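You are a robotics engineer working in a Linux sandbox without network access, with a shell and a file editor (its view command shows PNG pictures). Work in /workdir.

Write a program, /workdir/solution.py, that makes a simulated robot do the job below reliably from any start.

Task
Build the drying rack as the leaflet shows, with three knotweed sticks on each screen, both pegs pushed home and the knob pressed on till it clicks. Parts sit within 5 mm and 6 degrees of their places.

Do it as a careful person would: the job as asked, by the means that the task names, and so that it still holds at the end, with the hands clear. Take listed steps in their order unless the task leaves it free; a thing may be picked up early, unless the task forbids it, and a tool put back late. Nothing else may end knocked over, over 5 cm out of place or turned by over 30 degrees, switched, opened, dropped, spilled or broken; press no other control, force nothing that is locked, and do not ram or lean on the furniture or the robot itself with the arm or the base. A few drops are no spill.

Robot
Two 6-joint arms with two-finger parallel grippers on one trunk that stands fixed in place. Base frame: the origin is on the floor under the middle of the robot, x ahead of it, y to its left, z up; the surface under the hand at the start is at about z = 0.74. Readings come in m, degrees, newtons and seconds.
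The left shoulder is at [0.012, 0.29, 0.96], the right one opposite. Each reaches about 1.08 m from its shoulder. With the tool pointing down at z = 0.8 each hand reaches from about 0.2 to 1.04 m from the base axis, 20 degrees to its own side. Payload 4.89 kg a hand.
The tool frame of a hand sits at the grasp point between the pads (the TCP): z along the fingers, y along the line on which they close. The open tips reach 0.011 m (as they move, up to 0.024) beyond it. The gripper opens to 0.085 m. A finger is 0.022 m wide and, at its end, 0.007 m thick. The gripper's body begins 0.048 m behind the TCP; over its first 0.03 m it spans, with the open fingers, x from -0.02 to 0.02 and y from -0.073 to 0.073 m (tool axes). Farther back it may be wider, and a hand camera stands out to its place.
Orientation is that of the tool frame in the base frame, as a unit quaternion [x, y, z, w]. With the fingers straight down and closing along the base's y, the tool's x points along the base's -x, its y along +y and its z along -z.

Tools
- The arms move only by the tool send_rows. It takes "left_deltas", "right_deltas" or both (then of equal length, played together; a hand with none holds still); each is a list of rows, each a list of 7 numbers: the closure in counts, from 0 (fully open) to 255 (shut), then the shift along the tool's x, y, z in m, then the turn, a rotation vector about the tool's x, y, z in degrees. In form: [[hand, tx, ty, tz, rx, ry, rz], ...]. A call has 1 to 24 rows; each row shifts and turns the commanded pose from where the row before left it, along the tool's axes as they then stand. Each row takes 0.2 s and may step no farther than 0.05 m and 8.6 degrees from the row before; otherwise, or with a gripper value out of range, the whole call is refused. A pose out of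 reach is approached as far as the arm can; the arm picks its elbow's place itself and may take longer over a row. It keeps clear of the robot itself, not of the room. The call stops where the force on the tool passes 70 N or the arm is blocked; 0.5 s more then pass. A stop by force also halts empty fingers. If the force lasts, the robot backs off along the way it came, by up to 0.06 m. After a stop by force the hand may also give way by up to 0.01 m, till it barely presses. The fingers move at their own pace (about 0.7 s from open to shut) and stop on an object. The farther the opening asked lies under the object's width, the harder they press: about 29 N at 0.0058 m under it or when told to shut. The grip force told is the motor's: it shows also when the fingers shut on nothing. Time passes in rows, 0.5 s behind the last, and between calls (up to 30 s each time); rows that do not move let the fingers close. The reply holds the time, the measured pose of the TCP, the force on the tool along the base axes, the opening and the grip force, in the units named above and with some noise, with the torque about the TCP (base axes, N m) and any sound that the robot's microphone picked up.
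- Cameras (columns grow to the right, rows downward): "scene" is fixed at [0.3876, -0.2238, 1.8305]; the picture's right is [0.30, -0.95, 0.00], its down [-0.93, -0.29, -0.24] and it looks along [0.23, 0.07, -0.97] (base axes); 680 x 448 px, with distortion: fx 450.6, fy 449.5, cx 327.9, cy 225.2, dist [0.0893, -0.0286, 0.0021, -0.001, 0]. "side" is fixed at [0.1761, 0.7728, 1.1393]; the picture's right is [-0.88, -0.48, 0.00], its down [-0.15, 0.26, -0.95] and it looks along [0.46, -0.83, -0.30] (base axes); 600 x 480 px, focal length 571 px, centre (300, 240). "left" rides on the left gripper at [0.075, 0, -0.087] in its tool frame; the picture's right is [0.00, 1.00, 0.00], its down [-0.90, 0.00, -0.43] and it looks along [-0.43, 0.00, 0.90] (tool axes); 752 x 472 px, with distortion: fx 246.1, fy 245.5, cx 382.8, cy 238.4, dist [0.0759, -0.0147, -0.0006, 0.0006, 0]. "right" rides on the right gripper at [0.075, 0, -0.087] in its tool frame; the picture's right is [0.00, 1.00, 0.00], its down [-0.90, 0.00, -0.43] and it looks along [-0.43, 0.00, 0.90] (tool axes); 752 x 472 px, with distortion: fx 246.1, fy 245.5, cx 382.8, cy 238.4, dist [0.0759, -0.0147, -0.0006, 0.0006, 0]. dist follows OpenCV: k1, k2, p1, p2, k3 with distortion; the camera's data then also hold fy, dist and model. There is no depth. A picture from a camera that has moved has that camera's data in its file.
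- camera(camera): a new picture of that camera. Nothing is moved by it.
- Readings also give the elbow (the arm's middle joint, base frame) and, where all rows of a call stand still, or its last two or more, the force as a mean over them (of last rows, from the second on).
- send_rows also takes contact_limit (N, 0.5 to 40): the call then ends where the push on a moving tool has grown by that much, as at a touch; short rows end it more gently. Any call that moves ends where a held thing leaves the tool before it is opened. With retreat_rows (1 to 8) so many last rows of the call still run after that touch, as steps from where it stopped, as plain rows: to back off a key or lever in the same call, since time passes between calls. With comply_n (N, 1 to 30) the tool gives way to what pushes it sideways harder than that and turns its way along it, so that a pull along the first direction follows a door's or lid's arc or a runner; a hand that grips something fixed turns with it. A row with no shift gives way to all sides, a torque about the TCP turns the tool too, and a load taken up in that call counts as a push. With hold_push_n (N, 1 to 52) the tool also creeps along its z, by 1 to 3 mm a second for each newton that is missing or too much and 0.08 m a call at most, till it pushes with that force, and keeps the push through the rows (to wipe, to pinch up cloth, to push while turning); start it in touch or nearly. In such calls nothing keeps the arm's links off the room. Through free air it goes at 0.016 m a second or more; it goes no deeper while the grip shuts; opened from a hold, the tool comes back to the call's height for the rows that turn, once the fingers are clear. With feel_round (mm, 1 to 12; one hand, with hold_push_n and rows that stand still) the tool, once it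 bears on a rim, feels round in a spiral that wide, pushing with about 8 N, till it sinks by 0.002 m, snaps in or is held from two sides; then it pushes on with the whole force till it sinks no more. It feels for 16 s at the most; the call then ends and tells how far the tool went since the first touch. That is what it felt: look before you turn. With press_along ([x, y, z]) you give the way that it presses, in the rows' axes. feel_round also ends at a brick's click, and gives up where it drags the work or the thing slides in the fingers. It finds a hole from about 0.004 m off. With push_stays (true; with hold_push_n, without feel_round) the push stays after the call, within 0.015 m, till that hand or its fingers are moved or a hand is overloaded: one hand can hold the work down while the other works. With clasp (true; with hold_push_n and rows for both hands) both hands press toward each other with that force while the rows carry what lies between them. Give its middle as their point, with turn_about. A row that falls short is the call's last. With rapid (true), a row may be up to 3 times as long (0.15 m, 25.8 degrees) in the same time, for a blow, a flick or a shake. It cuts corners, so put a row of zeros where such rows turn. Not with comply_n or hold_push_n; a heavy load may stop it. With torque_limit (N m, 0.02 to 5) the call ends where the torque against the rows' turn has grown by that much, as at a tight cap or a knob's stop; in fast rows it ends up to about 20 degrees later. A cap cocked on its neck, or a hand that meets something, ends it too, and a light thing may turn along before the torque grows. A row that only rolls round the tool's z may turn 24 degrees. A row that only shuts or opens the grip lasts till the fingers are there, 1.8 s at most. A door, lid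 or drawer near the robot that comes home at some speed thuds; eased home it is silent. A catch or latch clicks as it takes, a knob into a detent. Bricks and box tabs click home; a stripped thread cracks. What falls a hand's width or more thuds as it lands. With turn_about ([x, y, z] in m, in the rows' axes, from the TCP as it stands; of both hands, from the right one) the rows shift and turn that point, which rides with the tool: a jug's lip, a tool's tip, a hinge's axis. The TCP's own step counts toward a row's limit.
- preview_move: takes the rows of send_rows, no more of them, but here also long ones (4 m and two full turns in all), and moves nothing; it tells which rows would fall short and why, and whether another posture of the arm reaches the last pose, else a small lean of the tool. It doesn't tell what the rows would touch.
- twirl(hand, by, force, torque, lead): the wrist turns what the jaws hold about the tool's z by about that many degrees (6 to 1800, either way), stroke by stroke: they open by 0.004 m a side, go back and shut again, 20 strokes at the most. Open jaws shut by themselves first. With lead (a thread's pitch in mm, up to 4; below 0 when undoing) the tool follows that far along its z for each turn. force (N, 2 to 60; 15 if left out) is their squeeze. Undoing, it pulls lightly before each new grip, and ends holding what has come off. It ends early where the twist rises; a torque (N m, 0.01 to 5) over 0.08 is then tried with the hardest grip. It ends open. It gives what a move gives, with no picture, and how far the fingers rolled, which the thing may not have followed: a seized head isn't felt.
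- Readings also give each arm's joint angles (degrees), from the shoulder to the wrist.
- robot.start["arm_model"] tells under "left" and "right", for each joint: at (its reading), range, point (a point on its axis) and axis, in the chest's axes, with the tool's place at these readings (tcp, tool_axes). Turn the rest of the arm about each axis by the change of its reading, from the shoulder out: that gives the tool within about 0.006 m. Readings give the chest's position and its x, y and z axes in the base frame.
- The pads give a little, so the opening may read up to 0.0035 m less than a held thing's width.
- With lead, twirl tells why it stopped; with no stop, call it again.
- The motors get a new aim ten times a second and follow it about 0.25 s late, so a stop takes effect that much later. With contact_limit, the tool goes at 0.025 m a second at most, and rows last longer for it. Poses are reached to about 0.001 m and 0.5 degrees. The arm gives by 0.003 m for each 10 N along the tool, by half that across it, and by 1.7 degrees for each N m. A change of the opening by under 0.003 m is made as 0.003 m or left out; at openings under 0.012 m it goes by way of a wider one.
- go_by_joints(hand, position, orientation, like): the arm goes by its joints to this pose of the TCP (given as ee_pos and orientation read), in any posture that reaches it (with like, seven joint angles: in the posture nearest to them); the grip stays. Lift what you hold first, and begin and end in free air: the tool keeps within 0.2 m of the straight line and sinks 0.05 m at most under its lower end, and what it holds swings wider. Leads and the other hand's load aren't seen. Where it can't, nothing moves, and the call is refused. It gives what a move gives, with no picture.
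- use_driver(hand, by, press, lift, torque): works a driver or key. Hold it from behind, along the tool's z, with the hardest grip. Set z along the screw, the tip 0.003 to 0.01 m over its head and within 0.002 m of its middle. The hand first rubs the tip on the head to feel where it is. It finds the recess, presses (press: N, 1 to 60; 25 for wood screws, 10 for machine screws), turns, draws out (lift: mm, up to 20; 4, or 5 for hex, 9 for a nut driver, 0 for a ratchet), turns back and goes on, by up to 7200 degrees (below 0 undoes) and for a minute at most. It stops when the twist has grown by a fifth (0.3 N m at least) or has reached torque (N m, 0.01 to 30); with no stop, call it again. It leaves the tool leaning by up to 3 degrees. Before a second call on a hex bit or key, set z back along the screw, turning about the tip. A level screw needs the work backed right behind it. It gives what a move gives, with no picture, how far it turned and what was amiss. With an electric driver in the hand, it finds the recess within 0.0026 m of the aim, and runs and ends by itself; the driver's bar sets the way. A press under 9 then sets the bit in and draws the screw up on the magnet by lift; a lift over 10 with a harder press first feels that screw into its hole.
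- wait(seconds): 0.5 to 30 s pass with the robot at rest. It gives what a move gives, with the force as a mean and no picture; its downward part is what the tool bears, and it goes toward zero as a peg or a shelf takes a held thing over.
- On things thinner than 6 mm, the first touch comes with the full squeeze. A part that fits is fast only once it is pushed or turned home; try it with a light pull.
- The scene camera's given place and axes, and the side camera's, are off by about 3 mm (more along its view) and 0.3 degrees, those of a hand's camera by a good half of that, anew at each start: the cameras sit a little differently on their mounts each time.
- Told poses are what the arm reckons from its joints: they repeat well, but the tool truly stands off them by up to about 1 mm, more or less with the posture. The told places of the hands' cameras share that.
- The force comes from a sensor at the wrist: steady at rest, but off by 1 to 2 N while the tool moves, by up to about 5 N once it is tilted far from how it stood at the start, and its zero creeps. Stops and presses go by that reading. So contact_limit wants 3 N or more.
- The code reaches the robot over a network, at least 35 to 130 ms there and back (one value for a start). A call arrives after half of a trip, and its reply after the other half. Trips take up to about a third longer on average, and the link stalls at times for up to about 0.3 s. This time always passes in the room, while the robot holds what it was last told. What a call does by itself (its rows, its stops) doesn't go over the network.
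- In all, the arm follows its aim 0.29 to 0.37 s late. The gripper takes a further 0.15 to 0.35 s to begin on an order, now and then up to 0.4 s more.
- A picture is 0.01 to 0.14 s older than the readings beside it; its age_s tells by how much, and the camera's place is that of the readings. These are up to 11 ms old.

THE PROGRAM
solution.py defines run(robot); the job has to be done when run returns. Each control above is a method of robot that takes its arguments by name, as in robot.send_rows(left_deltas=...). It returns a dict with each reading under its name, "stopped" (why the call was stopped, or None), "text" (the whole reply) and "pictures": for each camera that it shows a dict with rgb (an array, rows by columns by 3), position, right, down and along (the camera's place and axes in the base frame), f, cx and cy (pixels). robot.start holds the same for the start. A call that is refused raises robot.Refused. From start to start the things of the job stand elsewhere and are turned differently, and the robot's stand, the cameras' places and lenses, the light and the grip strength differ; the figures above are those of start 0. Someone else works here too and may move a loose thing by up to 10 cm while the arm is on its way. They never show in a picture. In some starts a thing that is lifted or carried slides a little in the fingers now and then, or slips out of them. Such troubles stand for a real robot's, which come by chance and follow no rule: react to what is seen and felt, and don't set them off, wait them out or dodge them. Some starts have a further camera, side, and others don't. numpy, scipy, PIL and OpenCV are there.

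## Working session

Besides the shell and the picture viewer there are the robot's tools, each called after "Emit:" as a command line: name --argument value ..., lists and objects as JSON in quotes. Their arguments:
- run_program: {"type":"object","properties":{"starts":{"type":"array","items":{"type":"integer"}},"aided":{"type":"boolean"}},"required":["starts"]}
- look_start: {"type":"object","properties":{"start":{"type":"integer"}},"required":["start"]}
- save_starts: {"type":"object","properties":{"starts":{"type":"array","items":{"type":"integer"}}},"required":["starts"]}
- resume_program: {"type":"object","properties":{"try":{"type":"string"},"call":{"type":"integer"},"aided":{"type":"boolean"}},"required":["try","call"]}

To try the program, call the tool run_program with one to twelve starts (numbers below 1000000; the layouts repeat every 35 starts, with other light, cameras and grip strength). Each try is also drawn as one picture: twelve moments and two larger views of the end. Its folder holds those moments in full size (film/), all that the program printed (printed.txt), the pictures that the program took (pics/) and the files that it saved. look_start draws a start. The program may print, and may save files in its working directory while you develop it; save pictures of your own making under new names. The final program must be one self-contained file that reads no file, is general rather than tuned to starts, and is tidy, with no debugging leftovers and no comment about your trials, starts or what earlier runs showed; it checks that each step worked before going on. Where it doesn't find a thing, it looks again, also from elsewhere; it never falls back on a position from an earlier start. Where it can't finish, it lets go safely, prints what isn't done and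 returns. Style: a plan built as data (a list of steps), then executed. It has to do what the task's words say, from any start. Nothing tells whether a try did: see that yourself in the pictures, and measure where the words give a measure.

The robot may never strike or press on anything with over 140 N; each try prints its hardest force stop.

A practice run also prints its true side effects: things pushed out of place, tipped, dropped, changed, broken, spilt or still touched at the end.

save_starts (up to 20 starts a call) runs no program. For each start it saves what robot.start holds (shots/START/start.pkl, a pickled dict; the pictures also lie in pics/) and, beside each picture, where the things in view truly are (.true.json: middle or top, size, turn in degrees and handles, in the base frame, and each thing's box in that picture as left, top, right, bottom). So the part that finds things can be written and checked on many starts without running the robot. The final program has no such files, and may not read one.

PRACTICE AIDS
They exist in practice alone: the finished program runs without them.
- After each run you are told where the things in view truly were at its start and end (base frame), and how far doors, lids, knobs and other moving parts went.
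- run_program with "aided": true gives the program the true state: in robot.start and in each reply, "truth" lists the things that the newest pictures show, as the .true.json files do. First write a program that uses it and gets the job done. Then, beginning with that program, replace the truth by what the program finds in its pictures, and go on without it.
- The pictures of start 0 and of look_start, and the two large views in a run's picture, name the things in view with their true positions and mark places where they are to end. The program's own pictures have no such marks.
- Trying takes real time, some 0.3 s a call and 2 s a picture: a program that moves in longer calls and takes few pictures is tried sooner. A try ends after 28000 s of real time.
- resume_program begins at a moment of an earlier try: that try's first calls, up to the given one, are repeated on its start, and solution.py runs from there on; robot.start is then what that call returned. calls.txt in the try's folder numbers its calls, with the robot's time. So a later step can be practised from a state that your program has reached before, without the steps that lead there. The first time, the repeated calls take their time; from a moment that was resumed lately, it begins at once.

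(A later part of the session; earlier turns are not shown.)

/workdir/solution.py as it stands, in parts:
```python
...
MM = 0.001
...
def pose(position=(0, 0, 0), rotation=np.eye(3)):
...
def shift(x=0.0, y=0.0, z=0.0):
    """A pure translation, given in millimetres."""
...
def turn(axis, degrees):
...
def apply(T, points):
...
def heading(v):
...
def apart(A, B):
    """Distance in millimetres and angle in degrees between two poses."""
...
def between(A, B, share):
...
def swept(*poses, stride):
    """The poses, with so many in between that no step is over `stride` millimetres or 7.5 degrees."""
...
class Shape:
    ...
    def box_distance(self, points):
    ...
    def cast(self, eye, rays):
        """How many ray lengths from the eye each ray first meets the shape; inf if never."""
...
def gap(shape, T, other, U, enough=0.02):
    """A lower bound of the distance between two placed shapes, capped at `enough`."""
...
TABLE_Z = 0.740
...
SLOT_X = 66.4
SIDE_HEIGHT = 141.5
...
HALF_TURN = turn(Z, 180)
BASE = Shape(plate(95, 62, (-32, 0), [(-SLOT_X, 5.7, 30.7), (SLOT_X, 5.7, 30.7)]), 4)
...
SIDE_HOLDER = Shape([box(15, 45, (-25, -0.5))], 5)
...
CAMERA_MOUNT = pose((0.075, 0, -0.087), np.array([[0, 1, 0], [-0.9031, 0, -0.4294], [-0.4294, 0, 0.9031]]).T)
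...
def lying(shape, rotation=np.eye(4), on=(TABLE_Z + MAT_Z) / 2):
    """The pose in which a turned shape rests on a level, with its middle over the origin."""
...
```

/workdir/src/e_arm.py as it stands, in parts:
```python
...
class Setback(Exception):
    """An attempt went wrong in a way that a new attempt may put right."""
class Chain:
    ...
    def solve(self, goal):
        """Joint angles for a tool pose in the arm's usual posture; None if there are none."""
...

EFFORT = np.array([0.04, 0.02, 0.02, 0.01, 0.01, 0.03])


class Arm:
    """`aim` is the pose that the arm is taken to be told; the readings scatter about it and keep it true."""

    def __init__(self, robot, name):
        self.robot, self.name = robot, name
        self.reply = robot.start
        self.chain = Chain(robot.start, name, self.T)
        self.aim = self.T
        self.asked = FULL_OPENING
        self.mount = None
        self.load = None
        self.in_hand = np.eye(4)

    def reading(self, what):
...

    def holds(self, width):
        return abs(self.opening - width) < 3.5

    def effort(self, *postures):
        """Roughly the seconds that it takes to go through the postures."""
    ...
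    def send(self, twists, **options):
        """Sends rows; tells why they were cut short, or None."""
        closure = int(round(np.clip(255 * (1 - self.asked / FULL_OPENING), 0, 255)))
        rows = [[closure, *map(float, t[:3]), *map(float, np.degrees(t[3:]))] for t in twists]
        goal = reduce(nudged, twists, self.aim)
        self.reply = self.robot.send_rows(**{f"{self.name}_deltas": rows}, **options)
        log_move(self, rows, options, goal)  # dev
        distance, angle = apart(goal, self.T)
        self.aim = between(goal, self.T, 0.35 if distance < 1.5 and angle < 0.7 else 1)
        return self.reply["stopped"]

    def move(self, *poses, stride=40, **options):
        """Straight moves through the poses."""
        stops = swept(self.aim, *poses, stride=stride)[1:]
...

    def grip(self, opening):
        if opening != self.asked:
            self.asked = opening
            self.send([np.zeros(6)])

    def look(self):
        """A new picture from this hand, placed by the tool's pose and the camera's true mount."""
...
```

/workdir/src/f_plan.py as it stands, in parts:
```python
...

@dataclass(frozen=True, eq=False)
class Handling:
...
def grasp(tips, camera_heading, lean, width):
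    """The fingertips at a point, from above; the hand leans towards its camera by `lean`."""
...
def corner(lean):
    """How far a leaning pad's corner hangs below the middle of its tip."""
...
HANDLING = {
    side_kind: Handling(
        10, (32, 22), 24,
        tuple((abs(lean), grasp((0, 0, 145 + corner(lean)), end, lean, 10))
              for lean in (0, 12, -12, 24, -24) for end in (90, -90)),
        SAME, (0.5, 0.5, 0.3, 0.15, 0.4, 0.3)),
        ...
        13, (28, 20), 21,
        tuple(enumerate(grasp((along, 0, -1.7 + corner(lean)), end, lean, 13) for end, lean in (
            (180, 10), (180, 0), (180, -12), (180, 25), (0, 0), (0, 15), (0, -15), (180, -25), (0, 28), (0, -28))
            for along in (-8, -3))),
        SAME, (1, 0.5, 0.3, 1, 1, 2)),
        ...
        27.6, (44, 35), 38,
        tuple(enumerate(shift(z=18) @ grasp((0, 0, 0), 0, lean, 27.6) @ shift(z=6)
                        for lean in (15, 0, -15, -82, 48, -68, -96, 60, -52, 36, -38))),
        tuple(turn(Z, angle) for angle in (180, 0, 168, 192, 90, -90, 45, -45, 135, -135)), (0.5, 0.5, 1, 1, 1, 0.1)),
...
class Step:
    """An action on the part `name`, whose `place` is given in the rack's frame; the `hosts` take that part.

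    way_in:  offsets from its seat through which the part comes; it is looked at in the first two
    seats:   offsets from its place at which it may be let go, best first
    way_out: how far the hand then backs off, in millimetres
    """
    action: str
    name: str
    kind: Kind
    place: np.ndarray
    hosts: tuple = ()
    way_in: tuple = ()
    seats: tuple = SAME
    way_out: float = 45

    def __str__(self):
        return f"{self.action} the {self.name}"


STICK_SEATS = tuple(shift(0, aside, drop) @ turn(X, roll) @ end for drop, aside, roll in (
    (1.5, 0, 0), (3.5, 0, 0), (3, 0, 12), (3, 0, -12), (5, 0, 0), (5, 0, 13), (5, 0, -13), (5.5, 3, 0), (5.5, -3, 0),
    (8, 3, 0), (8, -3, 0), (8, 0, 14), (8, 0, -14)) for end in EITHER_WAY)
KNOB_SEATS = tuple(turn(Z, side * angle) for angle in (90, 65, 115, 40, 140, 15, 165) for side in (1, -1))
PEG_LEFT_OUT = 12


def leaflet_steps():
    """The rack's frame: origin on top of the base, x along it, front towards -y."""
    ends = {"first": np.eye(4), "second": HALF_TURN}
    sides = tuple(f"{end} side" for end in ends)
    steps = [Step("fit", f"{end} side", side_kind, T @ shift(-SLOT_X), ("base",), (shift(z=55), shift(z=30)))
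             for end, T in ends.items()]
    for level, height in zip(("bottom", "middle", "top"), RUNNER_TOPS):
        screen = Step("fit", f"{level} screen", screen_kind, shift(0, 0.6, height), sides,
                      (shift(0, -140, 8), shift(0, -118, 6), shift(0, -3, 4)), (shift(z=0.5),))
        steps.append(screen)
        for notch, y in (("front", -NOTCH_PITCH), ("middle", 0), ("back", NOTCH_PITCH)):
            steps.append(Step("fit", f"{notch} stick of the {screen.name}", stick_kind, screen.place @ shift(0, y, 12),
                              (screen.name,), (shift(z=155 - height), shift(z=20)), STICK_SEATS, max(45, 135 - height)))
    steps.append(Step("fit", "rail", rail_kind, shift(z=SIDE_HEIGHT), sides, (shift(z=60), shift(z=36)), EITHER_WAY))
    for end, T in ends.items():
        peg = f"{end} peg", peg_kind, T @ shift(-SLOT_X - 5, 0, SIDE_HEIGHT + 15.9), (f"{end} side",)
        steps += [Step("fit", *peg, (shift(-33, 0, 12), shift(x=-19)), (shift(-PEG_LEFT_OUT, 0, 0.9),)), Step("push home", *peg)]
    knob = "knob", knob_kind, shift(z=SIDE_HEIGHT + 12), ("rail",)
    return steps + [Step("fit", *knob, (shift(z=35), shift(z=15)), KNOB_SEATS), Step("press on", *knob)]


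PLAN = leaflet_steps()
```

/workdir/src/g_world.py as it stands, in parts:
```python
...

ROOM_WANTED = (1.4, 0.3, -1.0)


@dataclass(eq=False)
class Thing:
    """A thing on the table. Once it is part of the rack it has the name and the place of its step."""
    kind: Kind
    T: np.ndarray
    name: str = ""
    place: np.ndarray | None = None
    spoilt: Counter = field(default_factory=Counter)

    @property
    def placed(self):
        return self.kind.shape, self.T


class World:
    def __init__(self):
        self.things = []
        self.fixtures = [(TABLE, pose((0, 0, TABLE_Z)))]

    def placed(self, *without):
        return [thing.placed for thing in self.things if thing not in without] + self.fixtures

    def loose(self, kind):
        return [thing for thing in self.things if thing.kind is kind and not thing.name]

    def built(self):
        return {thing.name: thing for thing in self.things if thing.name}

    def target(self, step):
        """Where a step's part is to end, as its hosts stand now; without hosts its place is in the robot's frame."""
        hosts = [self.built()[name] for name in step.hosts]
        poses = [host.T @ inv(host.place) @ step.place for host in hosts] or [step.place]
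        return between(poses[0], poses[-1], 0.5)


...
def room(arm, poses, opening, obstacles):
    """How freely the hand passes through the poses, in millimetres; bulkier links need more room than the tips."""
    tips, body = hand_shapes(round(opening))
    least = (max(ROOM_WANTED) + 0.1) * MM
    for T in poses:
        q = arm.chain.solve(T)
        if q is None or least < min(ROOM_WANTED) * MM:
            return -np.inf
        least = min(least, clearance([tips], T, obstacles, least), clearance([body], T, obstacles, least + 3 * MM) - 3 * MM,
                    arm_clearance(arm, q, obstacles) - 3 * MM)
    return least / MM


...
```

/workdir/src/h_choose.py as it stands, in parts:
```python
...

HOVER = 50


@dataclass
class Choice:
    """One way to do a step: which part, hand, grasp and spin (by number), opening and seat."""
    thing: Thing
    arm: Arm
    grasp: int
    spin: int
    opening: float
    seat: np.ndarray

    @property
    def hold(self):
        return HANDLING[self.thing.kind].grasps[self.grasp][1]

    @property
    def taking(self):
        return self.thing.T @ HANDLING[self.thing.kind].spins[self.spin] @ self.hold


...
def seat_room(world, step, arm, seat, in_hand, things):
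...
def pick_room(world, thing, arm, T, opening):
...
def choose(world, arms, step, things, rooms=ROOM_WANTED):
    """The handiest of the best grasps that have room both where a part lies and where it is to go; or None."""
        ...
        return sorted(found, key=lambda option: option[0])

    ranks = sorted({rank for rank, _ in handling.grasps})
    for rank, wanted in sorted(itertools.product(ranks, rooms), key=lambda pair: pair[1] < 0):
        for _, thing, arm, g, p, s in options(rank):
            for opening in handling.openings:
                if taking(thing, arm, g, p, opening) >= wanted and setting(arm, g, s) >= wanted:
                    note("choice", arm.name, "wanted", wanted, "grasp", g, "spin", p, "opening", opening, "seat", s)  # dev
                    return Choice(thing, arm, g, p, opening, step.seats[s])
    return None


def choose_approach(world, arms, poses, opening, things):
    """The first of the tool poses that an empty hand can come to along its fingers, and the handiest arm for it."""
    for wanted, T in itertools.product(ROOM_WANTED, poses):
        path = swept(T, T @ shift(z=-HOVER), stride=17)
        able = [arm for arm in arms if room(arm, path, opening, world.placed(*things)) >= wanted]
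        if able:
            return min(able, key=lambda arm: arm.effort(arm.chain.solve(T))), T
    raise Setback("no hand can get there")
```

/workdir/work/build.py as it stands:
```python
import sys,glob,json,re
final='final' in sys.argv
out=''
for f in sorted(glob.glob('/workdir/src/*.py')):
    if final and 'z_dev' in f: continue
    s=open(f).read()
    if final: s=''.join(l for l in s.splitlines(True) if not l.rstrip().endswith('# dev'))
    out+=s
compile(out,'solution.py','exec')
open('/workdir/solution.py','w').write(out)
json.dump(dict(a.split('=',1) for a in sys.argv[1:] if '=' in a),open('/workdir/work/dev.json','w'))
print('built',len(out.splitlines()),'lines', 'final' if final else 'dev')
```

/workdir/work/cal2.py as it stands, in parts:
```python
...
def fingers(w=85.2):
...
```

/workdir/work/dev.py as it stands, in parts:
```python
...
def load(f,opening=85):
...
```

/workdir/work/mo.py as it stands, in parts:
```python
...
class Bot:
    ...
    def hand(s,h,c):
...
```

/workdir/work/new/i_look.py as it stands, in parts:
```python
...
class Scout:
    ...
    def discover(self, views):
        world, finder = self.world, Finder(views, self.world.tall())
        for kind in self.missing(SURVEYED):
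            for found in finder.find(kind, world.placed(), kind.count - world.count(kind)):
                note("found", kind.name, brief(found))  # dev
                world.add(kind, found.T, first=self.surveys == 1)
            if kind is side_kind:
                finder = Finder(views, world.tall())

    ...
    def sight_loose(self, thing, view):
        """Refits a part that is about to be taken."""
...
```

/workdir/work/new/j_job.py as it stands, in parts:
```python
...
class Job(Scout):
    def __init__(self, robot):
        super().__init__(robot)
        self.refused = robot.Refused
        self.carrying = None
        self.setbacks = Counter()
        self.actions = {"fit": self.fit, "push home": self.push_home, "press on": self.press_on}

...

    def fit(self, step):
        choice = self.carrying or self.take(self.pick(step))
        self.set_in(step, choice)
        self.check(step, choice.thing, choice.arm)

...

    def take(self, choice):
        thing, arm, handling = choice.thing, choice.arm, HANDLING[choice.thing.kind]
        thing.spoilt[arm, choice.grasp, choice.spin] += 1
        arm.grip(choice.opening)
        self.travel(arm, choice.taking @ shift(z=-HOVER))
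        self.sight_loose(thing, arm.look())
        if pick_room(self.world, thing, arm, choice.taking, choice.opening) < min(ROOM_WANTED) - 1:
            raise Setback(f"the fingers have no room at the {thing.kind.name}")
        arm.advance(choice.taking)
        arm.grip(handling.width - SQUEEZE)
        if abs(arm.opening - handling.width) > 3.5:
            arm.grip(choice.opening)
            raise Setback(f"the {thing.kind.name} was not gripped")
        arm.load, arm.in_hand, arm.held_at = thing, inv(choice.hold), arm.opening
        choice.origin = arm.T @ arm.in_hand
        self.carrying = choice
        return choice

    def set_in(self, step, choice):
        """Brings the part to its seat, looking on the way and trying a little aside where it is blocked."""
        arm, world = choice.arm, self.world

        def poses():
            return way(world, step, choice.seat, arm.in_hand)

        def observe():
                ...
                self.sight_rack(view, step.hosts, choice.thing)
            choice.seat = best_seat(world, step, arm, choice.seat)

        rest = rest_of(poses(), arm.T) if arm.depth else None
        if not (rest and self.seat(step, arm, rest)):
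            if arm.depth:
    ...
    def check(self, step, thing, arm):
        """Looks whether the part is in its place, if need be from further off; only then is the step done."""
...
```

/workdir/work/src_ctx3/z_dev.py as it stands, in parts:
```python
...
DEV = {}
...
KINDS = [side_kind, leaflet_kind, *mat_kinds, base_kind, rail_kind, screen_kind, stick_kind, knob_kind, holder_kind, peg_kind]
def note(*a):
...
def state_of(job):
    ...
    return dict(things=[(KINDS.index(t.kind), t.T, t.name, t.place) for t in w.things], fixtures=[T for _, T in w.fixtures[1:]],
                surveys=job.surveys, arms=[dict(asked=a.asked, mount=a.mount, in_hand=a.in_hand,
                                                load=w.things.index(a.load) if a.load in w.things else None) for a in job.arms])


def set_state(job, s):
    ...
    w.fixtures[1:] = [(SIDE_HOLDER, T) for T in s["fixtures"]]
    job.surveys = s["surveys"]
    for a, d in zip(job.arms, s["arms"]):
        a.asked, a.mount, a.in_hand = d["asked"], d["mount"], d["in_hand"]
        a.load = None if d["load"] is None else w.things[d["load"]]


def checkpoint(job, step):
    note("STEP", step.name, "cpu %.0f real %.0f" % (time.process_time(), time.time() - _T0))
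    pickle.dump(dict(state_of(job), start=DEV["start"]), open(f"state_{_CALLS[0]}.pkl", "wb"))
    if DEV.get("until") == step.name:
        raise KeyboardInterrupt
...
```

View /workdir/work/m.png

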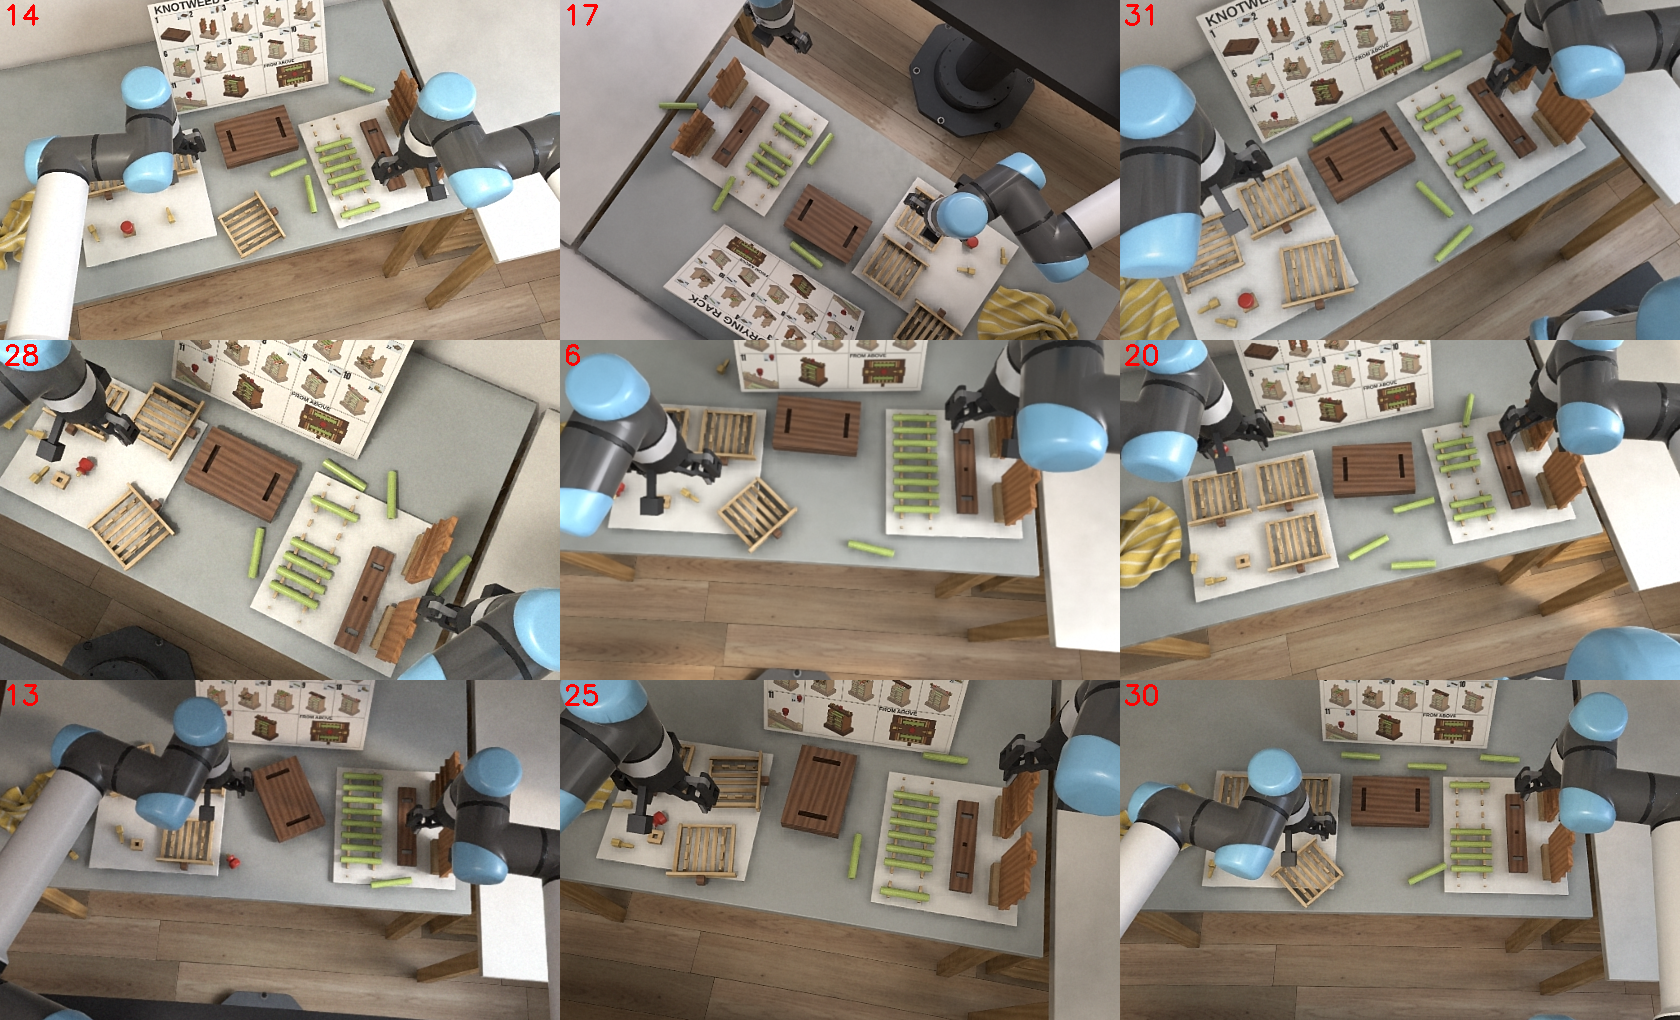

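```bash
cd /workdir; rm src/i_job.py; cp work/new/i_look.py work/new/j_job.py src/
python - <<'E'
import re
def sub(f,a,b,n=1):
    s=open(f).read(); assert s.count(a)>=1,(f,a); open(f,'w').write(s.replace(a,b) if n==0 else s.replace(a,b,n))
# ---- arm
f='src/e_arm.py'
sub(f,'''EFFORT = np.array([0.04, 0.02, 0.02, 0.01, 0.01, 0.03])
''','''EFFORT = np.array([0.04, 0.02, 0.02, 0.01, 0.01, 0.03])
HOVER = 50
''')
sub(f,'''    """`aim` is the pose that the arm is taken to be told; the readings scatter about it and keep it true."""
''','''    """One arm with its hand.

    aim:      the pose that it is taken to be told; the readings scatter about it and keep it true
    load:     the thing that it holds, at the pose `in_hand` and with the opening `held_at`
    way_back: the poses by which a load leaves its work; an empty hand backs off by `depth` millimetres
    """
''')
sub(f,'''        self.load = None
        self.in_hand = np.eye(4)
''','''        self.load, self.in_hand, self.held_at = None, np.eye(4), 0.0
        self.way_back, self.depth = [], 0
        self.clicks = 0
''')
sub(f,'''    def holds(self, width):
        return abs(self.opening - width) < 3.5
''','''    def holds(self):
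        return self.load is not None and self.opening > self.held_at - 3
''')
sub(f,'''        self.aim = between(goal, self.T, 0.35 if distance < 1.5 and angle < 0.7 else 1)
        return''','''        self.aim = between(goal, self.T, 0.35 if distance < 1.5 and angle < 0.7 else 1)
        self.clicks += "click" in self.reply["text"]
        if self.load and not self.holds():
            raise Setback(f"the {self.load.kind.name} has slipped out of the fingers")
        return''')
sub(f,'''    def grip(self, opening):''','''    def advance(self, goal):
        """Brings the empty fingers to a pose along their own direction, the last of the way gently."""
        self.depth = HOVER
        self.move(goal @ shift(z=-25))
        self.move(goal, contact_limit=6)
        if apart(self.T, goal)[0] > 2:
            raise Setback("the fingers met something on their way")

    def grip(self, opening):''')
# ---- plan
f='src/f_plan.py'
sub(f,'''    way_out: how far the hand then backs off, in millimetres
    """''','''    way_out: how far the hand then backs off, in millimetres
    push:    the newtons with which it may be pushed in
    short:   the millimetres by which it may stop short of its seat
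    leeway:  how far from its place it may be seen afterwards, along and about its own axes
    """''')
sub(f,'''    way_out: float = 45

''','''    way_out: float = 45
    push: float = 6
    short: float = 3
    leeway: tuple = (3.5, 3.5, 3.5, 4, 4, 4)

    @property
    def nudges(self):
        """Shifts across the way in, to try one after the other where the part is blocked."""
        across = np.eye(3)[np.argsort(np.abs(self.way_in[1][:3, 3]))[:2]]
        return [np.zeros(3)] * 2 + [side * 1.5 * MM * axis for axis in across for side in (1, -1)]

''')
s=open(f).read()
i=s.index('    steps = [Step("fit", f"{end} side"'); j=s.index('    for level, height in zip')
s=s[:i]+'''    steps = [Step("make room round", "base", base_kind, np.eye(4))]
    steps += [Step("fit", f"{end} side", side_kind, T @ shift(-SLOT_X), ("base",), (shift(z=55), shift(z=30)))
              for end, T in ends.items()]
'''+s[j:]
i=s.index('    for end, T in ends.items():\n        peg ='); j=s.index('\n\nPLAN =')
s=s[:i]+'''    for end, T in ends.items():
        home, side = T @ shift(-SLOT_X - 5, 0, SIDE_HEIGHT + 15.9), (f"{end} side",)
        steps.append(Step("fit", f"{end} peg", peg_kind, home @ shift(x=-12), side, (shift(-21, 0, 12), shift(x=-7)),
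                          (shift(z=0.9),), push=3.5, leeway=(12, 3, 3, 8, 8, 12)))
        steps.append(Step("push home", f"{end} peg", peg_kind, home, side))
    knob = "knob", knob_kind, shift(z=SIDE_HEIGHT + 12), ("rail",)
    steps.append(Step("fit", *knob, (shift(z=35), shift(z=15)), KNOB_SEATS, push=8, short=8, leeway=(3, 3, 9, 10, 10, 10)))
    return steps + [Step("press on", *knob)]
'''+s[j:]
s=s.replace("PEG_LEFT_OUT = 12\n","")
s=s.replace('''        tuple(enumerate(grasp((along, 0, -1.7 + corner(lean)), end, lean, 13) for end, lean in (
            (180, 10), (180, 0), (180, -12), (180, 25), (0, 0), (0, 15), (0, -15), (180, -25), (0, 28), (0, -28))
            for along in (-8, -3))),''','''        tuple(enumerate(grasp((along, 0, height + corner(lean)), end, lean, 13) for height in (-1.7, 9) for end, lean in (
            (180, 10), (180, 0), (180, -12), (180, 25), (0, 0), (0, 15), (0, -15), (180, -25), (0, 28), (0, -28))
            for along in (-8, -3))),''')
s=s.replace('''grasp((0, 0, 0), 0, lean, 27.6) @ shift(z=6)
                        for lean in''','''grasp((0, 0, 0), 0, lean, 27.6) @ shift(z=depth)
                        for depth in (6, 0) for lean in''')
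open(f,'w').write(s)
# ---- world
f='src/g_world.py'
sub(f,'''    spoilt: Counter = field(default_factory=Counter)
''','''    done: set = field(default_factory=set)
    tried: Counter = field(default_factory=Counter)
''')
sub(f,'''class World:''','''def level(T):
    """The base's pose, standing flat on the table."""
    return pose((*T[:2, 3], TABLE_Z - BASE.low[2])) @ turn(Z, heading(T[:, 0]))


class World:''')
sub(f,'''    def target(self, step):''','''    def count(self, kind):
        return sum(thing.kind is kind for thing in self.things)

    def tall(self):
        return [thing.placed for thing in self.things if thing.kind is side_kind or thing.name not in ("", "base")]

    def add(self, kind, T):
        """A side that stands up has its holder under it; the base's front is the side that faces the robot."""
        thing = Thing(kind, T)
        if kind is side_kind and len(self.fixtures) <= kind.count:
            self.fixtures.append((SIDE_HOLDER, T))
        if kind is base_kind:
            thing.name, thing.place = "base", np.eye(4)
            thing.T = level(T if T[:2, 1] @ (1, -0.6) > 0 else T @ HALF_TURN)
        self.things.append(thing)

    def move_rack(self, T):
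        for thing in self.built().values():
            thing.T = T @ thing.place

    def in_rack(self, thing):
        middle = apply(inv(self.built()["base"].T) @ thing.T, thing.kind.shape.middle)
        return middle[2] > 0 and np.abs(middle[:2]).max() < 0.13

    def foreseen(self, steps):
        """The world as it will be after the steps, with no part lying about."""
        later = copy.copy(self)
        later.things = [thing for thing in self.things if thing.kind not in HANDLING]
        for step in (step for step in steps if step.action == "fit"):
            later.things.append(Thing(step.kind, later.target(step), step.name, step.place))
        return later

    def target(self, step):''')
sub(f,'''ROOM_WANTED = (1.4, 0.3, -1.0)
''','''ROOM_WANTED = (1.4, 0.3, -1.0)
NO_ROOM = -2.5
''')
sub(f,'least < min(ROOM_WANTED) * MM','least < NO_ROOM * MM')
# ---- choose
f='src/h_choose.py'
sub(f,'''HOVER = 50


@dataclass''','''@dataclass''')
sub(f,'''    thing: Thing
    arm: Arm
    grasp: int
    spin: int
    opening: float
    seat: np.ndarray
''','''    step: Step
    thing: Thing
    arm: Arm
    grasp: int
    spin: int
    opening: float
    seat: np.ndarray
    origin: np.ndarray | None = None
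''')
sub(f,'Choice(thing, arm','Choice(step, thing, arm')
sub(f,'thing.spoilt','thing.tried')
s=open(f).read()
s=s[:s.index('def choose_approach')]+'''def best_seat(world, choice):
    """The seat, with the part the same way round, that has most room for it as it really sits in the fingers."""
    step, arm = choice.step, choice.arm
    seats = [choice.seat, *(seat for seat in step.seats if apart(seat, choice.seat)[1] < 30)]
    rooms = []
    for seat in seats:
        rooms.append(seat_room(world, step, arm, seat, arm.in_hand, [arm.load]))
        if rooms[-1] > 0:
            break
    if max(rooms) < NO_ROOM:
        raise Setback(f"the {step.kind.name} sits badly in the fingers")
    return seats[int(np.argmax(rooms))]


def rest_of(poses, T):
    """What is left of a way for a tool that is on it already; nothing if it is not."""
    path = swept(*poses[1:], stride=4)
    nearest = min(range(len(path) - 1), key=lambda k: apart(path[k], T)[0])
    return path[nearest:] if max(apart(path[nearest], T)) < 7 else []


def choose_approach(world, arms, target, holds, opening, thing):
    """The first of the holds on a target that an empty hand can come to, and the handiest arm for it."""
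    for wanted, hold in itertools.product(ROOM_WANTED, holds):
        path = swept(target @ hold, target @ hold @ shift(z=-HOVER), stride=17)
        able = [arm for arm in arms if room(arm, path, opening, world.placed(thing)) >= wanted]
        if able:
            return min(able, key=lambda arm: arm.effort(arm.chain.solve(path[0]))), hold
    raise Setback(f"no hand can get at the {thing.kind.name}")


def vantage(world, arm, thing):
    """The tool's pose from which its camera sees most of a thing."""
    shape, T = thing.placed
    points, middle = apply(T, shape.points[::1 + len(shape.points) // 60]), apply(T, shape.middle)
    others, options = world.placed(thing), []
    for bearing, tilt in itertools.product(range(0, 360, 30), (20, 40, 60)):
        eye = pose(middle) @ turn(Z, bearing) @ turn(Y, -tilt) @ turn(X, 180) @ turn(Z, 90) @ shift(z=-230)
        tool = eye @ inv(CAMERA_MOUNT)
        hidden = np.min([other.cast(apply(inv(U), eye[:3, 3]), (points - eye[:3, 3]) @ U[:3, :3]) for other, U in others], 0)
        options.append((np.mean(hidden > 0.99) - 0.001 * apart(arm.T, tool)[1], tool))
    for _, tool in sorted(options, key=lambda option: -option[0]):
        if room(arm, [tool, tool @ shift(z=25)], arm.opening, world.placed()) > 0:
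            return tool
    raise Setback(f"the {thing.kind.name} cannot be looked at")


def hemmed_in(world, arms, thing):
    """Whether no hand has good room to take a thing."""
    handling = HANDLING[thing.kind]
    return not any(pick_room(world, thing, arm, thing.T @ spin @ hold, handling.openings[-1]) >= max(ROOM_WANTED)
                   for _, hold in handling.grasps for spin in handling.spins for arm in arms)


def free_spots(world, thing):
    """Level frames on the bare table between the mats, those furthest from all things first."""
    mats = [other for other in world.things if other.kind in mat_kinds]
    base = world.built()["base"]
    centre = np.mean([other.T[:3, 3] for other in mats], 0) if len(mats) == 2 else base.T[:3, 3]
    axes = pose((*centre[:2], TABLE_Z), mats[0].T[:3, :3] if mats else np.eye(3))
    spots = [axes @ shift(x, y) for x in range(-140, 141, 20) for y in range(-100, 101, 25)]
    points = np.array([spot[:3, 3] + 5 * MM * Z for spot in spots])
    spare = np.min([other.kind.shape.box_distance(apply(inv(other.T), points)) - 0.04 * (other is base)
                    for other in world.things if other is not thing], 0)
    return [spots[k] for k in np.argsort(-spare)]


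def choose_relay(world, arms, step, thing):
    """A way to lay a thing down somewhere else, from where it can be taken for the step; or None."""
    later, shape = world.foreseen(PLAN[:PLAN.index(step)]), thing.kind.shape
    lie = lying(shape, pose(rotation=thing.T[:3, :3]), on=0)
    obstacles = [other.placed for other in world.things if other is not thing]
    tests = 0
    for spot, angle in itertools.product(free_spots(world, thing)[:40:4], (0, 45, -45, 90, -90, 135, -135, 180)):
        place = spot @ turn(Z, angle)
        if tests < 16 and all(gap(shape, place @ lie, *other) > (0.002 if other[0].plain else 0.015) for other in obstacles):
            tests += 1
            if choose(later, arms, step, [Thing(thing.kind, place @ lie)], ROOM_WANTED[:2]):
                move = Step("lay down", thing.kind.name, thing.kind, place, (), (shift(z=50), shift(z=20)), (lie,), push=3.5)
                choice = choose(world, arms, move, [thing])
                if choice:
                    return choice
    return None
'''
open(f,'w').write(s)
# ---- look
f='src/i_look.py'
sub(f,'world.add(kind, found.T, first=self.surveys == 1)','world.add(kind, found.T)')
# ---- job
f='src/j_job.py'
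sub(f,'''{"fit": self.fit, "push home"''','''{"make room round": self.make_room, "fit": self.fit,
                        "push home"''')
s=open(f).read()
i=s.index('    def fit(self, step):'); j=s.index('    def take(self, choice):')
s=s[:i]+'''    def make_room(self, step):
        """Lays elsewhere the parts that would be hard to take once the rack stands."""
        finished = self.world.foreseen(PLAN)
        for kind, last in {later.kind: later for later in PLAN if later.action == "fit"}.items():
            for thing in self.world.loose(kind) if kind is not side_kind else ():
                if hemmed_in(finished, self.arms, thing):
                    self.relay(last, thing)
        self.world.built()[step.name].done.add(step.action)

    def relay(self, step, thing):
        choice = choose_relay(self.world, self.arms, step, thing)
        note("relay", thing.kind.name, choice and choice.step.place[:2, 3])  # dev
        if choice:
            self.set_in(self.take(choice))
            self.sight_loose(thing, choice.arm.look())

    def fit(self, step):
        choice = self.carrying or self.take(self.pick(step))
        self.set_in(choice)
        self.check(step, choice.thing, choice.arm)

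    def pick(self, step):
        """A way to do the step; a part that lies in the rack is taken before any other."""
        things = self.world.loose(step.kind)
        things = [thing for thing in things if self.world.in_rack(thing)] or things
        choice = choose(self.world, self.arms, step, things)
        for thing in things:
            if choice is None:
                self.relay(step, thing)
                choice = choose(self.world, self.arms, step, [thing])
        if choice is None:
            self.stale = True
            raise Setback(f"no {step.kind.name} can be taken and set in")
        return choice

'''+s[j:]
s=s.replace('thing.spoilt','thing.tried').replace('< min(ROOM_WANTED) - 1:','< NO_ROOM:')
s=s.replace('''    def set_in(self, step, choice):''','''    def set_in(self, choice):''').replace('''        arm, world = choice.arm, self.world

        def poses''','''        step, arm, world = choice.step, choice.arm, self.world

        def poses''').replace('best_seat(world, step, arm, choice.seat)','best_seat(world, choice)')
s=s.replace('''        rest = rest_of(poses(), arm.T) if arm.depth else None
''','''        rest = rest_of(poses(), arm.T) if arm.depth else []
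''')
open(f,'w').write(s)
# ---- dev
f='src/z_dev.py'
sub(f,'surveys=job.surveys,','done=[set(t.done) for t in w.things], surveys=job.surveys,')
sub(f,'''    job.surveys = s["surveys"]
''','''    job.surveys = s["surveys"]
    job.stale = False
    for t, done in zip(w.things, s.get("done") or [{"fit", "make room round"} if t.name and len(w.built()) > 1 else set() for t in w.things]):
        t.done = set(done)
''')
sub(f,'note("STEP", step.name,','note("STEP", step,')
sub(f,'if DEV.get("until") == step.name:','if DEV.get("until") == str(step):')
E
python work/build.py state=/workdir/runs/016_start0/state_269.pkl; python -m pyflakes solution.py 2>&1 | head
```

```text
built 1871 lines dev
python3.13: No module named pyflakes
```

Emit:
resume_program --try "016_start0" --call 269

```text
start 0: the program ran to its end; ended at 739 s after 120 calls; force stops 0; side effects: none; picture: runs/021_start0/film.png
truly, at the start (base frame, m): drying rack base middle [0.741, -0.054, 0.756], turned -96.0 degrees; rack side middle [0.585, -0.444, 0.848], turned -90.0 degrees; rack side middle [0.735, -0.436, 0.848], turned 90.0 degrees; top rail middle [0.619, -0.366, 0.755], turned 179.0 degrees; peeled knotweed stick middle [0.535, -0.255, 0.757], turned -90.0 degrees; peeled knotweed stick middle [0.566, -0.255, 0.757], turned -90.0 degrees; peeled knotweed stick middle [0.597, -0.255, 0.757], turned -90.0 degrees; peeled knotweed stick middle [0.628, -0.255, 0.757], turned -90.0 degrees; peeled knotweed stick middle [0.905, -0.336, 0.748], turned -36.0 degrees; peeled knotweed stick middle [0.69, -0.255, 0.757], turned -90.0 degrees; peeled knotweed stick middle [0.592, -0.142, 0.748], turned 43.0 degrees; peeled knotweed stick middle [0.752, -0.255,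 0.757], turned -90.0 degrees; peeled knotweed stick middle [0.783, -0.255, 0.757], turned -90.0 degrees; slatted screen middle [0.556, 0.111, 0.76], turned 28.0 degrees; slatted screen middle [0.73, 0.15, 0.76], turned -90.0 degrees; slatted screen middle [0.73, 0.303, 0.76], turned -90.0 degrees
truly, at the end (base frame, m): drying rack base middle [0.741, -0.054, 0.756], turned -96.0 degrees; rack side middle [0.748, 0.008, 0.846], turned -96.0 degrees; rack side middle [0.736, -0.116, 0.846], turned 84.0 degrees; top rail middle [0.742, -0.053, 0.92], turned -95.0 degrees; peeled knotweed stick middle [0.775, -0.056, 0.884], turned -95.0 degrees; peeled knotweed stick middle [0.742, -0.052, 0.884], turned -96.0 degrees; peeled knotweed stick middle [0.708, -0.05, 0.884], turned -95.0 degrees; peeled knotweed stick middle [0.742, -0.053, 0.842], turned -96.0 degrees; peeled knotweed stick middle [0.708, -0.05, 0.8], turned -96.0 degrees; peeled knotweed stick middle [0.708, -0.052, 0.842], turned 85.0 degrees; peeled knotweed stick middle [0.742, -0.053, 0.8], turned -96.0 degrees; slatted screen middle [0.73, -0.053, 0.883], turned -96.0 degrees; slatted screen middle [0.73, -0.052, 0.799], turned -96.0 degrees; slatted screen middle [0.73, -0.053, 0.841], turned -96.0 degrees; bamboo peg middle [0.582, 0.317, 0.758], turned 118.0 degrees; bamboo peg middle [0.861, 0.26, 0.749], turned -66.0 degrees
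fit the front stick of the bottom screen: no stick was found
fit the front stick of the bottom screen: no stick was found
fit the front stick of the bottom screen: no stick was found
fit the front stick of the bottom screen: no stick was found
fit the front stick of the bottom screen: no stick was found
fit the front stick of the bottom screen: no stick was found
fit the front stick of the bottom screen: no stick was found
Not done: fit the front stick of the bottom screen; fit the middle stick of the bottom screen; fit the back stick of the bottom screen; fit the front stick of the middle screen; fit the middle stick of the middle screen; fit the back stick of the middle screen; fit the front stick of the top screen; fit the middle stick of the top screen; fit the back stick of the top screen; fit the first peg; push home the first peg; fit the second peg; push home the second peg; fit the knob; press on the knob
```

```bash
cd /workdir; cat > work/cv.py <<'E'
exec(open('/workdir/work/dev.py').read())
st=pickle.load(open(sys.argv[1],'rb')); out=[]
for k,T,n,p in st['things']:
    if n and n!='base':
        s=min((s for s in PLAN if s.kind is KINDS[k]),key=lambda s:sum(apart(s.place,p))); print(n,'->',s.name); n,p=s.name,s.place
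    out.append((k,T,n,p))
st['things']=out; pickle.dump(st,open(sys.argv[2],'wb'))
E
python work/cv.py runs/016_start0/state_269.pkl work/state_269.pkl | tail -3; python work/build.py state=/workdir/work/state_269.pkl; grep -E "found|refit" runs/021_start0/log.txt | head -30
```

```text
front stick on the top screen -> front stick of the top screen
back stick on the bottom screen -> back stick of the bottom screen
middle stick on the middle screen -> middle stick of the middle screen
built 1871 lines dev
[288] refit knob e0.71 c0.73 n442 at [833.5, 110.5, 755.3] h-72.8 d[0.0, -1.0, 0.7] r[-0.2, -0.0, -0.5]
[288] refit peg e0.62 c0.83 n489 at [858.2, 264.1, 743.6] h-67.0 d[0.2, -0.2, -0.2] r[-0.3, 0.4, -0.5]
[288] refit peg e0.59 c0.71 n431 at [583.8, 312.2, 753.0] h118.6 d[-0.1, -0.2, -0.7] r[0.1, -0.2, -0.1]
[288] SETBACK fit the front stick of the bottom screen no stick was found
[305] refit knob e0.71 c0.77 n285 at [833.7, 112.0, 754.6] h-71.2 d[0.3, 0.5, -0.0] r[-0.2, -0.1, 0.1]
[305] refit peg e0.58 c0.80 n571 at [858.8, 265.0, 743.3] h-66.1 d[0.8, 0.7, -0.5] r[-0.0, -0.5, 0.3]
[305] refit peg e0.66 c0.68 n327 at [583.3, 312.7, 753.6] h118.7 d[-0.5, 0.4, -0.1] r[-0.2, 0.6, 0.1]
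[305] SETBACK fit the front stick of the bottom screen no stick was found
[322] refit knob e0.73 c0.76 n393 at [832.7, 112.0, 755.6] h-73.7 d[-0.8, 0.4, 0.9] r[-0.4, -0.0, -0.6]
[322] refit peg e0.60 c0.82 n572 at [857.9, 264.7, 743.9] h-65.8 d[-0.0, 0.4, 0.1] r[0.2, -0.3, 0.6]
[322] refit peg e0.59 c0.78 n500 at [583.5, 312.6, 754.3] h118.3 d[-0.3, 0.2, 0.7] r[0.4, -0.7, -0.4]
[322] SETBACK fit the front stick of the bottom screen no stick was found
[338] refit knob e0.67 c0.72 n437 at [833.0, 110.3, 755.0] h-71.2 d[-0.5, -1.3, 0.4] r[0.2, -0.2, -1.7]
[338] refit peg e0.61 c0.82 n489 at [857.6, 263.6, 743.2] h-67.2 d[-0.4, -0.7, -0.6] r[-0.4, 0.2, -0.7]
[338] refit peg e0.56 c0.71 n434 at [582.8, 312.3, 752.8] h117.7 d[-1.0, -0.1, -0.9] r[0.4, 0.7, -0.9]
[338] SETBACK fit the front stick of the bottom screen no stick was found
[355] refit knob e0.73 c0.77 n282 at [833.8, 112.1, 754.8] h-72.1 d[0.3, 0.6, 0.2] r[-0.3, -0.1, -0.0]
[355] refit peg e0.58 c0.80 n571 at [858.3, 264.6, 744.0] h-66.6 d[0.4, 0.4, 0.2] r[-0.6, -0.0, -0.1]
[355] refit peg e0.63 c0.69 n327 at [583.4, 312.9, 753.7] h118.8 d[-0.5, 0.5, -0.0] r[-0.1, 0.8, 0.2]
[355] SETBACK fit the front stick of the bottom screen no stick was found
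[372] refit knob e0.75 c0.76 n393 at [832.7, 111.4, 754.3] h-74.0 d[-0.7, -0.1, -0.4] r[-0.6, -0.0, -0.5]
[372] refit peg e0.60 c0.82 n572 at [858.1, 264.5, 742.6] h-66.9 d[0.1, 0.2, -1.2] r[-0.4, 0.2, -0.4]
[372] refit peg e0.58 c0.80 n501 at [583.2, 312.7, 753.5] h118.4 d[-0.6, 0.3, -0.2] r[0.2, -0.1, -0.2]
[372] SETBACK fit the front stick of the bottom screen no stick was found
[388] refit knob e0.70 c0.72 n440 at [833.2, 110.4, 754.9] h-71.8 d[-0.3, -1.1, 0.2] r[0.1, -0.1, -0.9]
[388] refit peg e0.62 c0.83 n489 at [857.9, 263.8, 743.5] h-67.0 d[-0.0, -0.4, -0.3] r[-0.2, 0.5, -0.5]
[388] refit peg e0.60 c0.72 n433 at [583.6, 312.5, 752.3] h118.4 d[-0.2, 0.1, -1.4] r[-0.1, 0.2, -0.2]
[388] SETBACK fit the front stick of the bottom screen no stick was found
```

Emit:
resume_program --try "016_start0" --call 269

```text
start 0: the program ran to its end; ended at 719 s after 88 calls; force stops 0; side effects: none; picture: runs/022_start0/film.png
truly, at the start (base frame, m): drying rack base middle [0.741, -0.054, 0.756], turned -96.0 degrees; rack side middle [0.585, -0.444, 0.848], turned -90.0 degrees; rack side middle [0.735, -0.436, 0.848], turned 90.0 degrees; top rail middle [0.619, -0.366, 0.755], turned 179.0 degrees; peeled knotweed stick middle [0.535, -0.255, 0.757], turned -90.0 degrees; peeled knotweed stick middle [0.566, -0.255, 0.757], turned -90.0 degrees; peeled knotweed stick middle [0.597, -0.255, 0.757], turned -90.0 degrees; peeled knotweed stick middle [0.628, -0.255, 0.757], turned -90.0 degrees; peeled knotweed stick middle [0.905, -0.336, 0.748], turned -36.0 degrees; peeled knotweed stick middle [0.69, -0.255, 0.757], turned -90.0 degrees; peeled knotweed stick middle [0.592, -0.142, 0.748], turned 43.0 degrees; peeled knotweed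 stick middle [0.752, -0.255, 0.757], turned -90.0 degrees; peeled knotweed stick middle [0.783, -0.255, 0.757], turned -90.0 degrees; slatted screen middle [0.556, 0.111, 0.76], turned 28.0 degrees; slatted screen middle [0.73, 0.15, 0.76], turned -90.0 degrees; slatted screen middle [0.73, 0.303, 0.76], turned -90.0 degrees
truly, at the end (base frame, m): drying rack base middle [0.741, -0.054, 0.756], turned -96.0 degrees; rack side middle [0.748, 0.008, 0.846], turned -96.0 degrees; rack side middle [0.736, -0.115, 0.846], turned 84.0 degrees; top rail middle [0.742, -0.054, 0.92], turned -96.0 degrees; peeled knotweed stick middle [0.776, -0.054, 0.884], turned -96.0 degrees; peeled knotweed stick middle [0.742, -0.051, 0.884], turned -96.0 degrees; peeled knotweed stick middle [0.708, -0.048, 0.884], turned -95.0 degrees; peeled knotweed stick middle [0.742, -0.052, 0.842], turned -96.0 degrees; peeled knotweed stick middle [0.708, -0.05, 0.8], turned -96.0 degrees; peeled knotweed stick middle [0.708, -0.052, 0.842], turned 85.0 degrees; peeled knotweed stick middle [0.742, -0.053, 0.8], turned -96.0 degrees; peeled knotweed stick middle [0.775, -0.057, 0.8], turned -96.0 degrees; slatted screen middle [0.73, -0.051, 0.883], turned -96.0 degrees; slatted screen middle [0.73, -0.052, 0.799], turned -96.0 degrees; slatted screen middle [0.73, -0.052, 0.841], turned -96.0 degrees; bamboo peg middle [0.581, 0.319, 0.758], turned 119.0 degrees
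fit the first peg: the peg sits badly in the fingers
fit the first peg: the rack is not where it was
fit the first peg: the rack is not where it was
fit the first peg: the rack is not where it was
fit the first peg: the rack is not where it was
fit the first peg: the rack is not where it was
fit the first peg: the rack is not where it was
Not done: fit the first peg; push home the first peg; fit the second peg; push home the second peg; fit the knob; press on the knob
```

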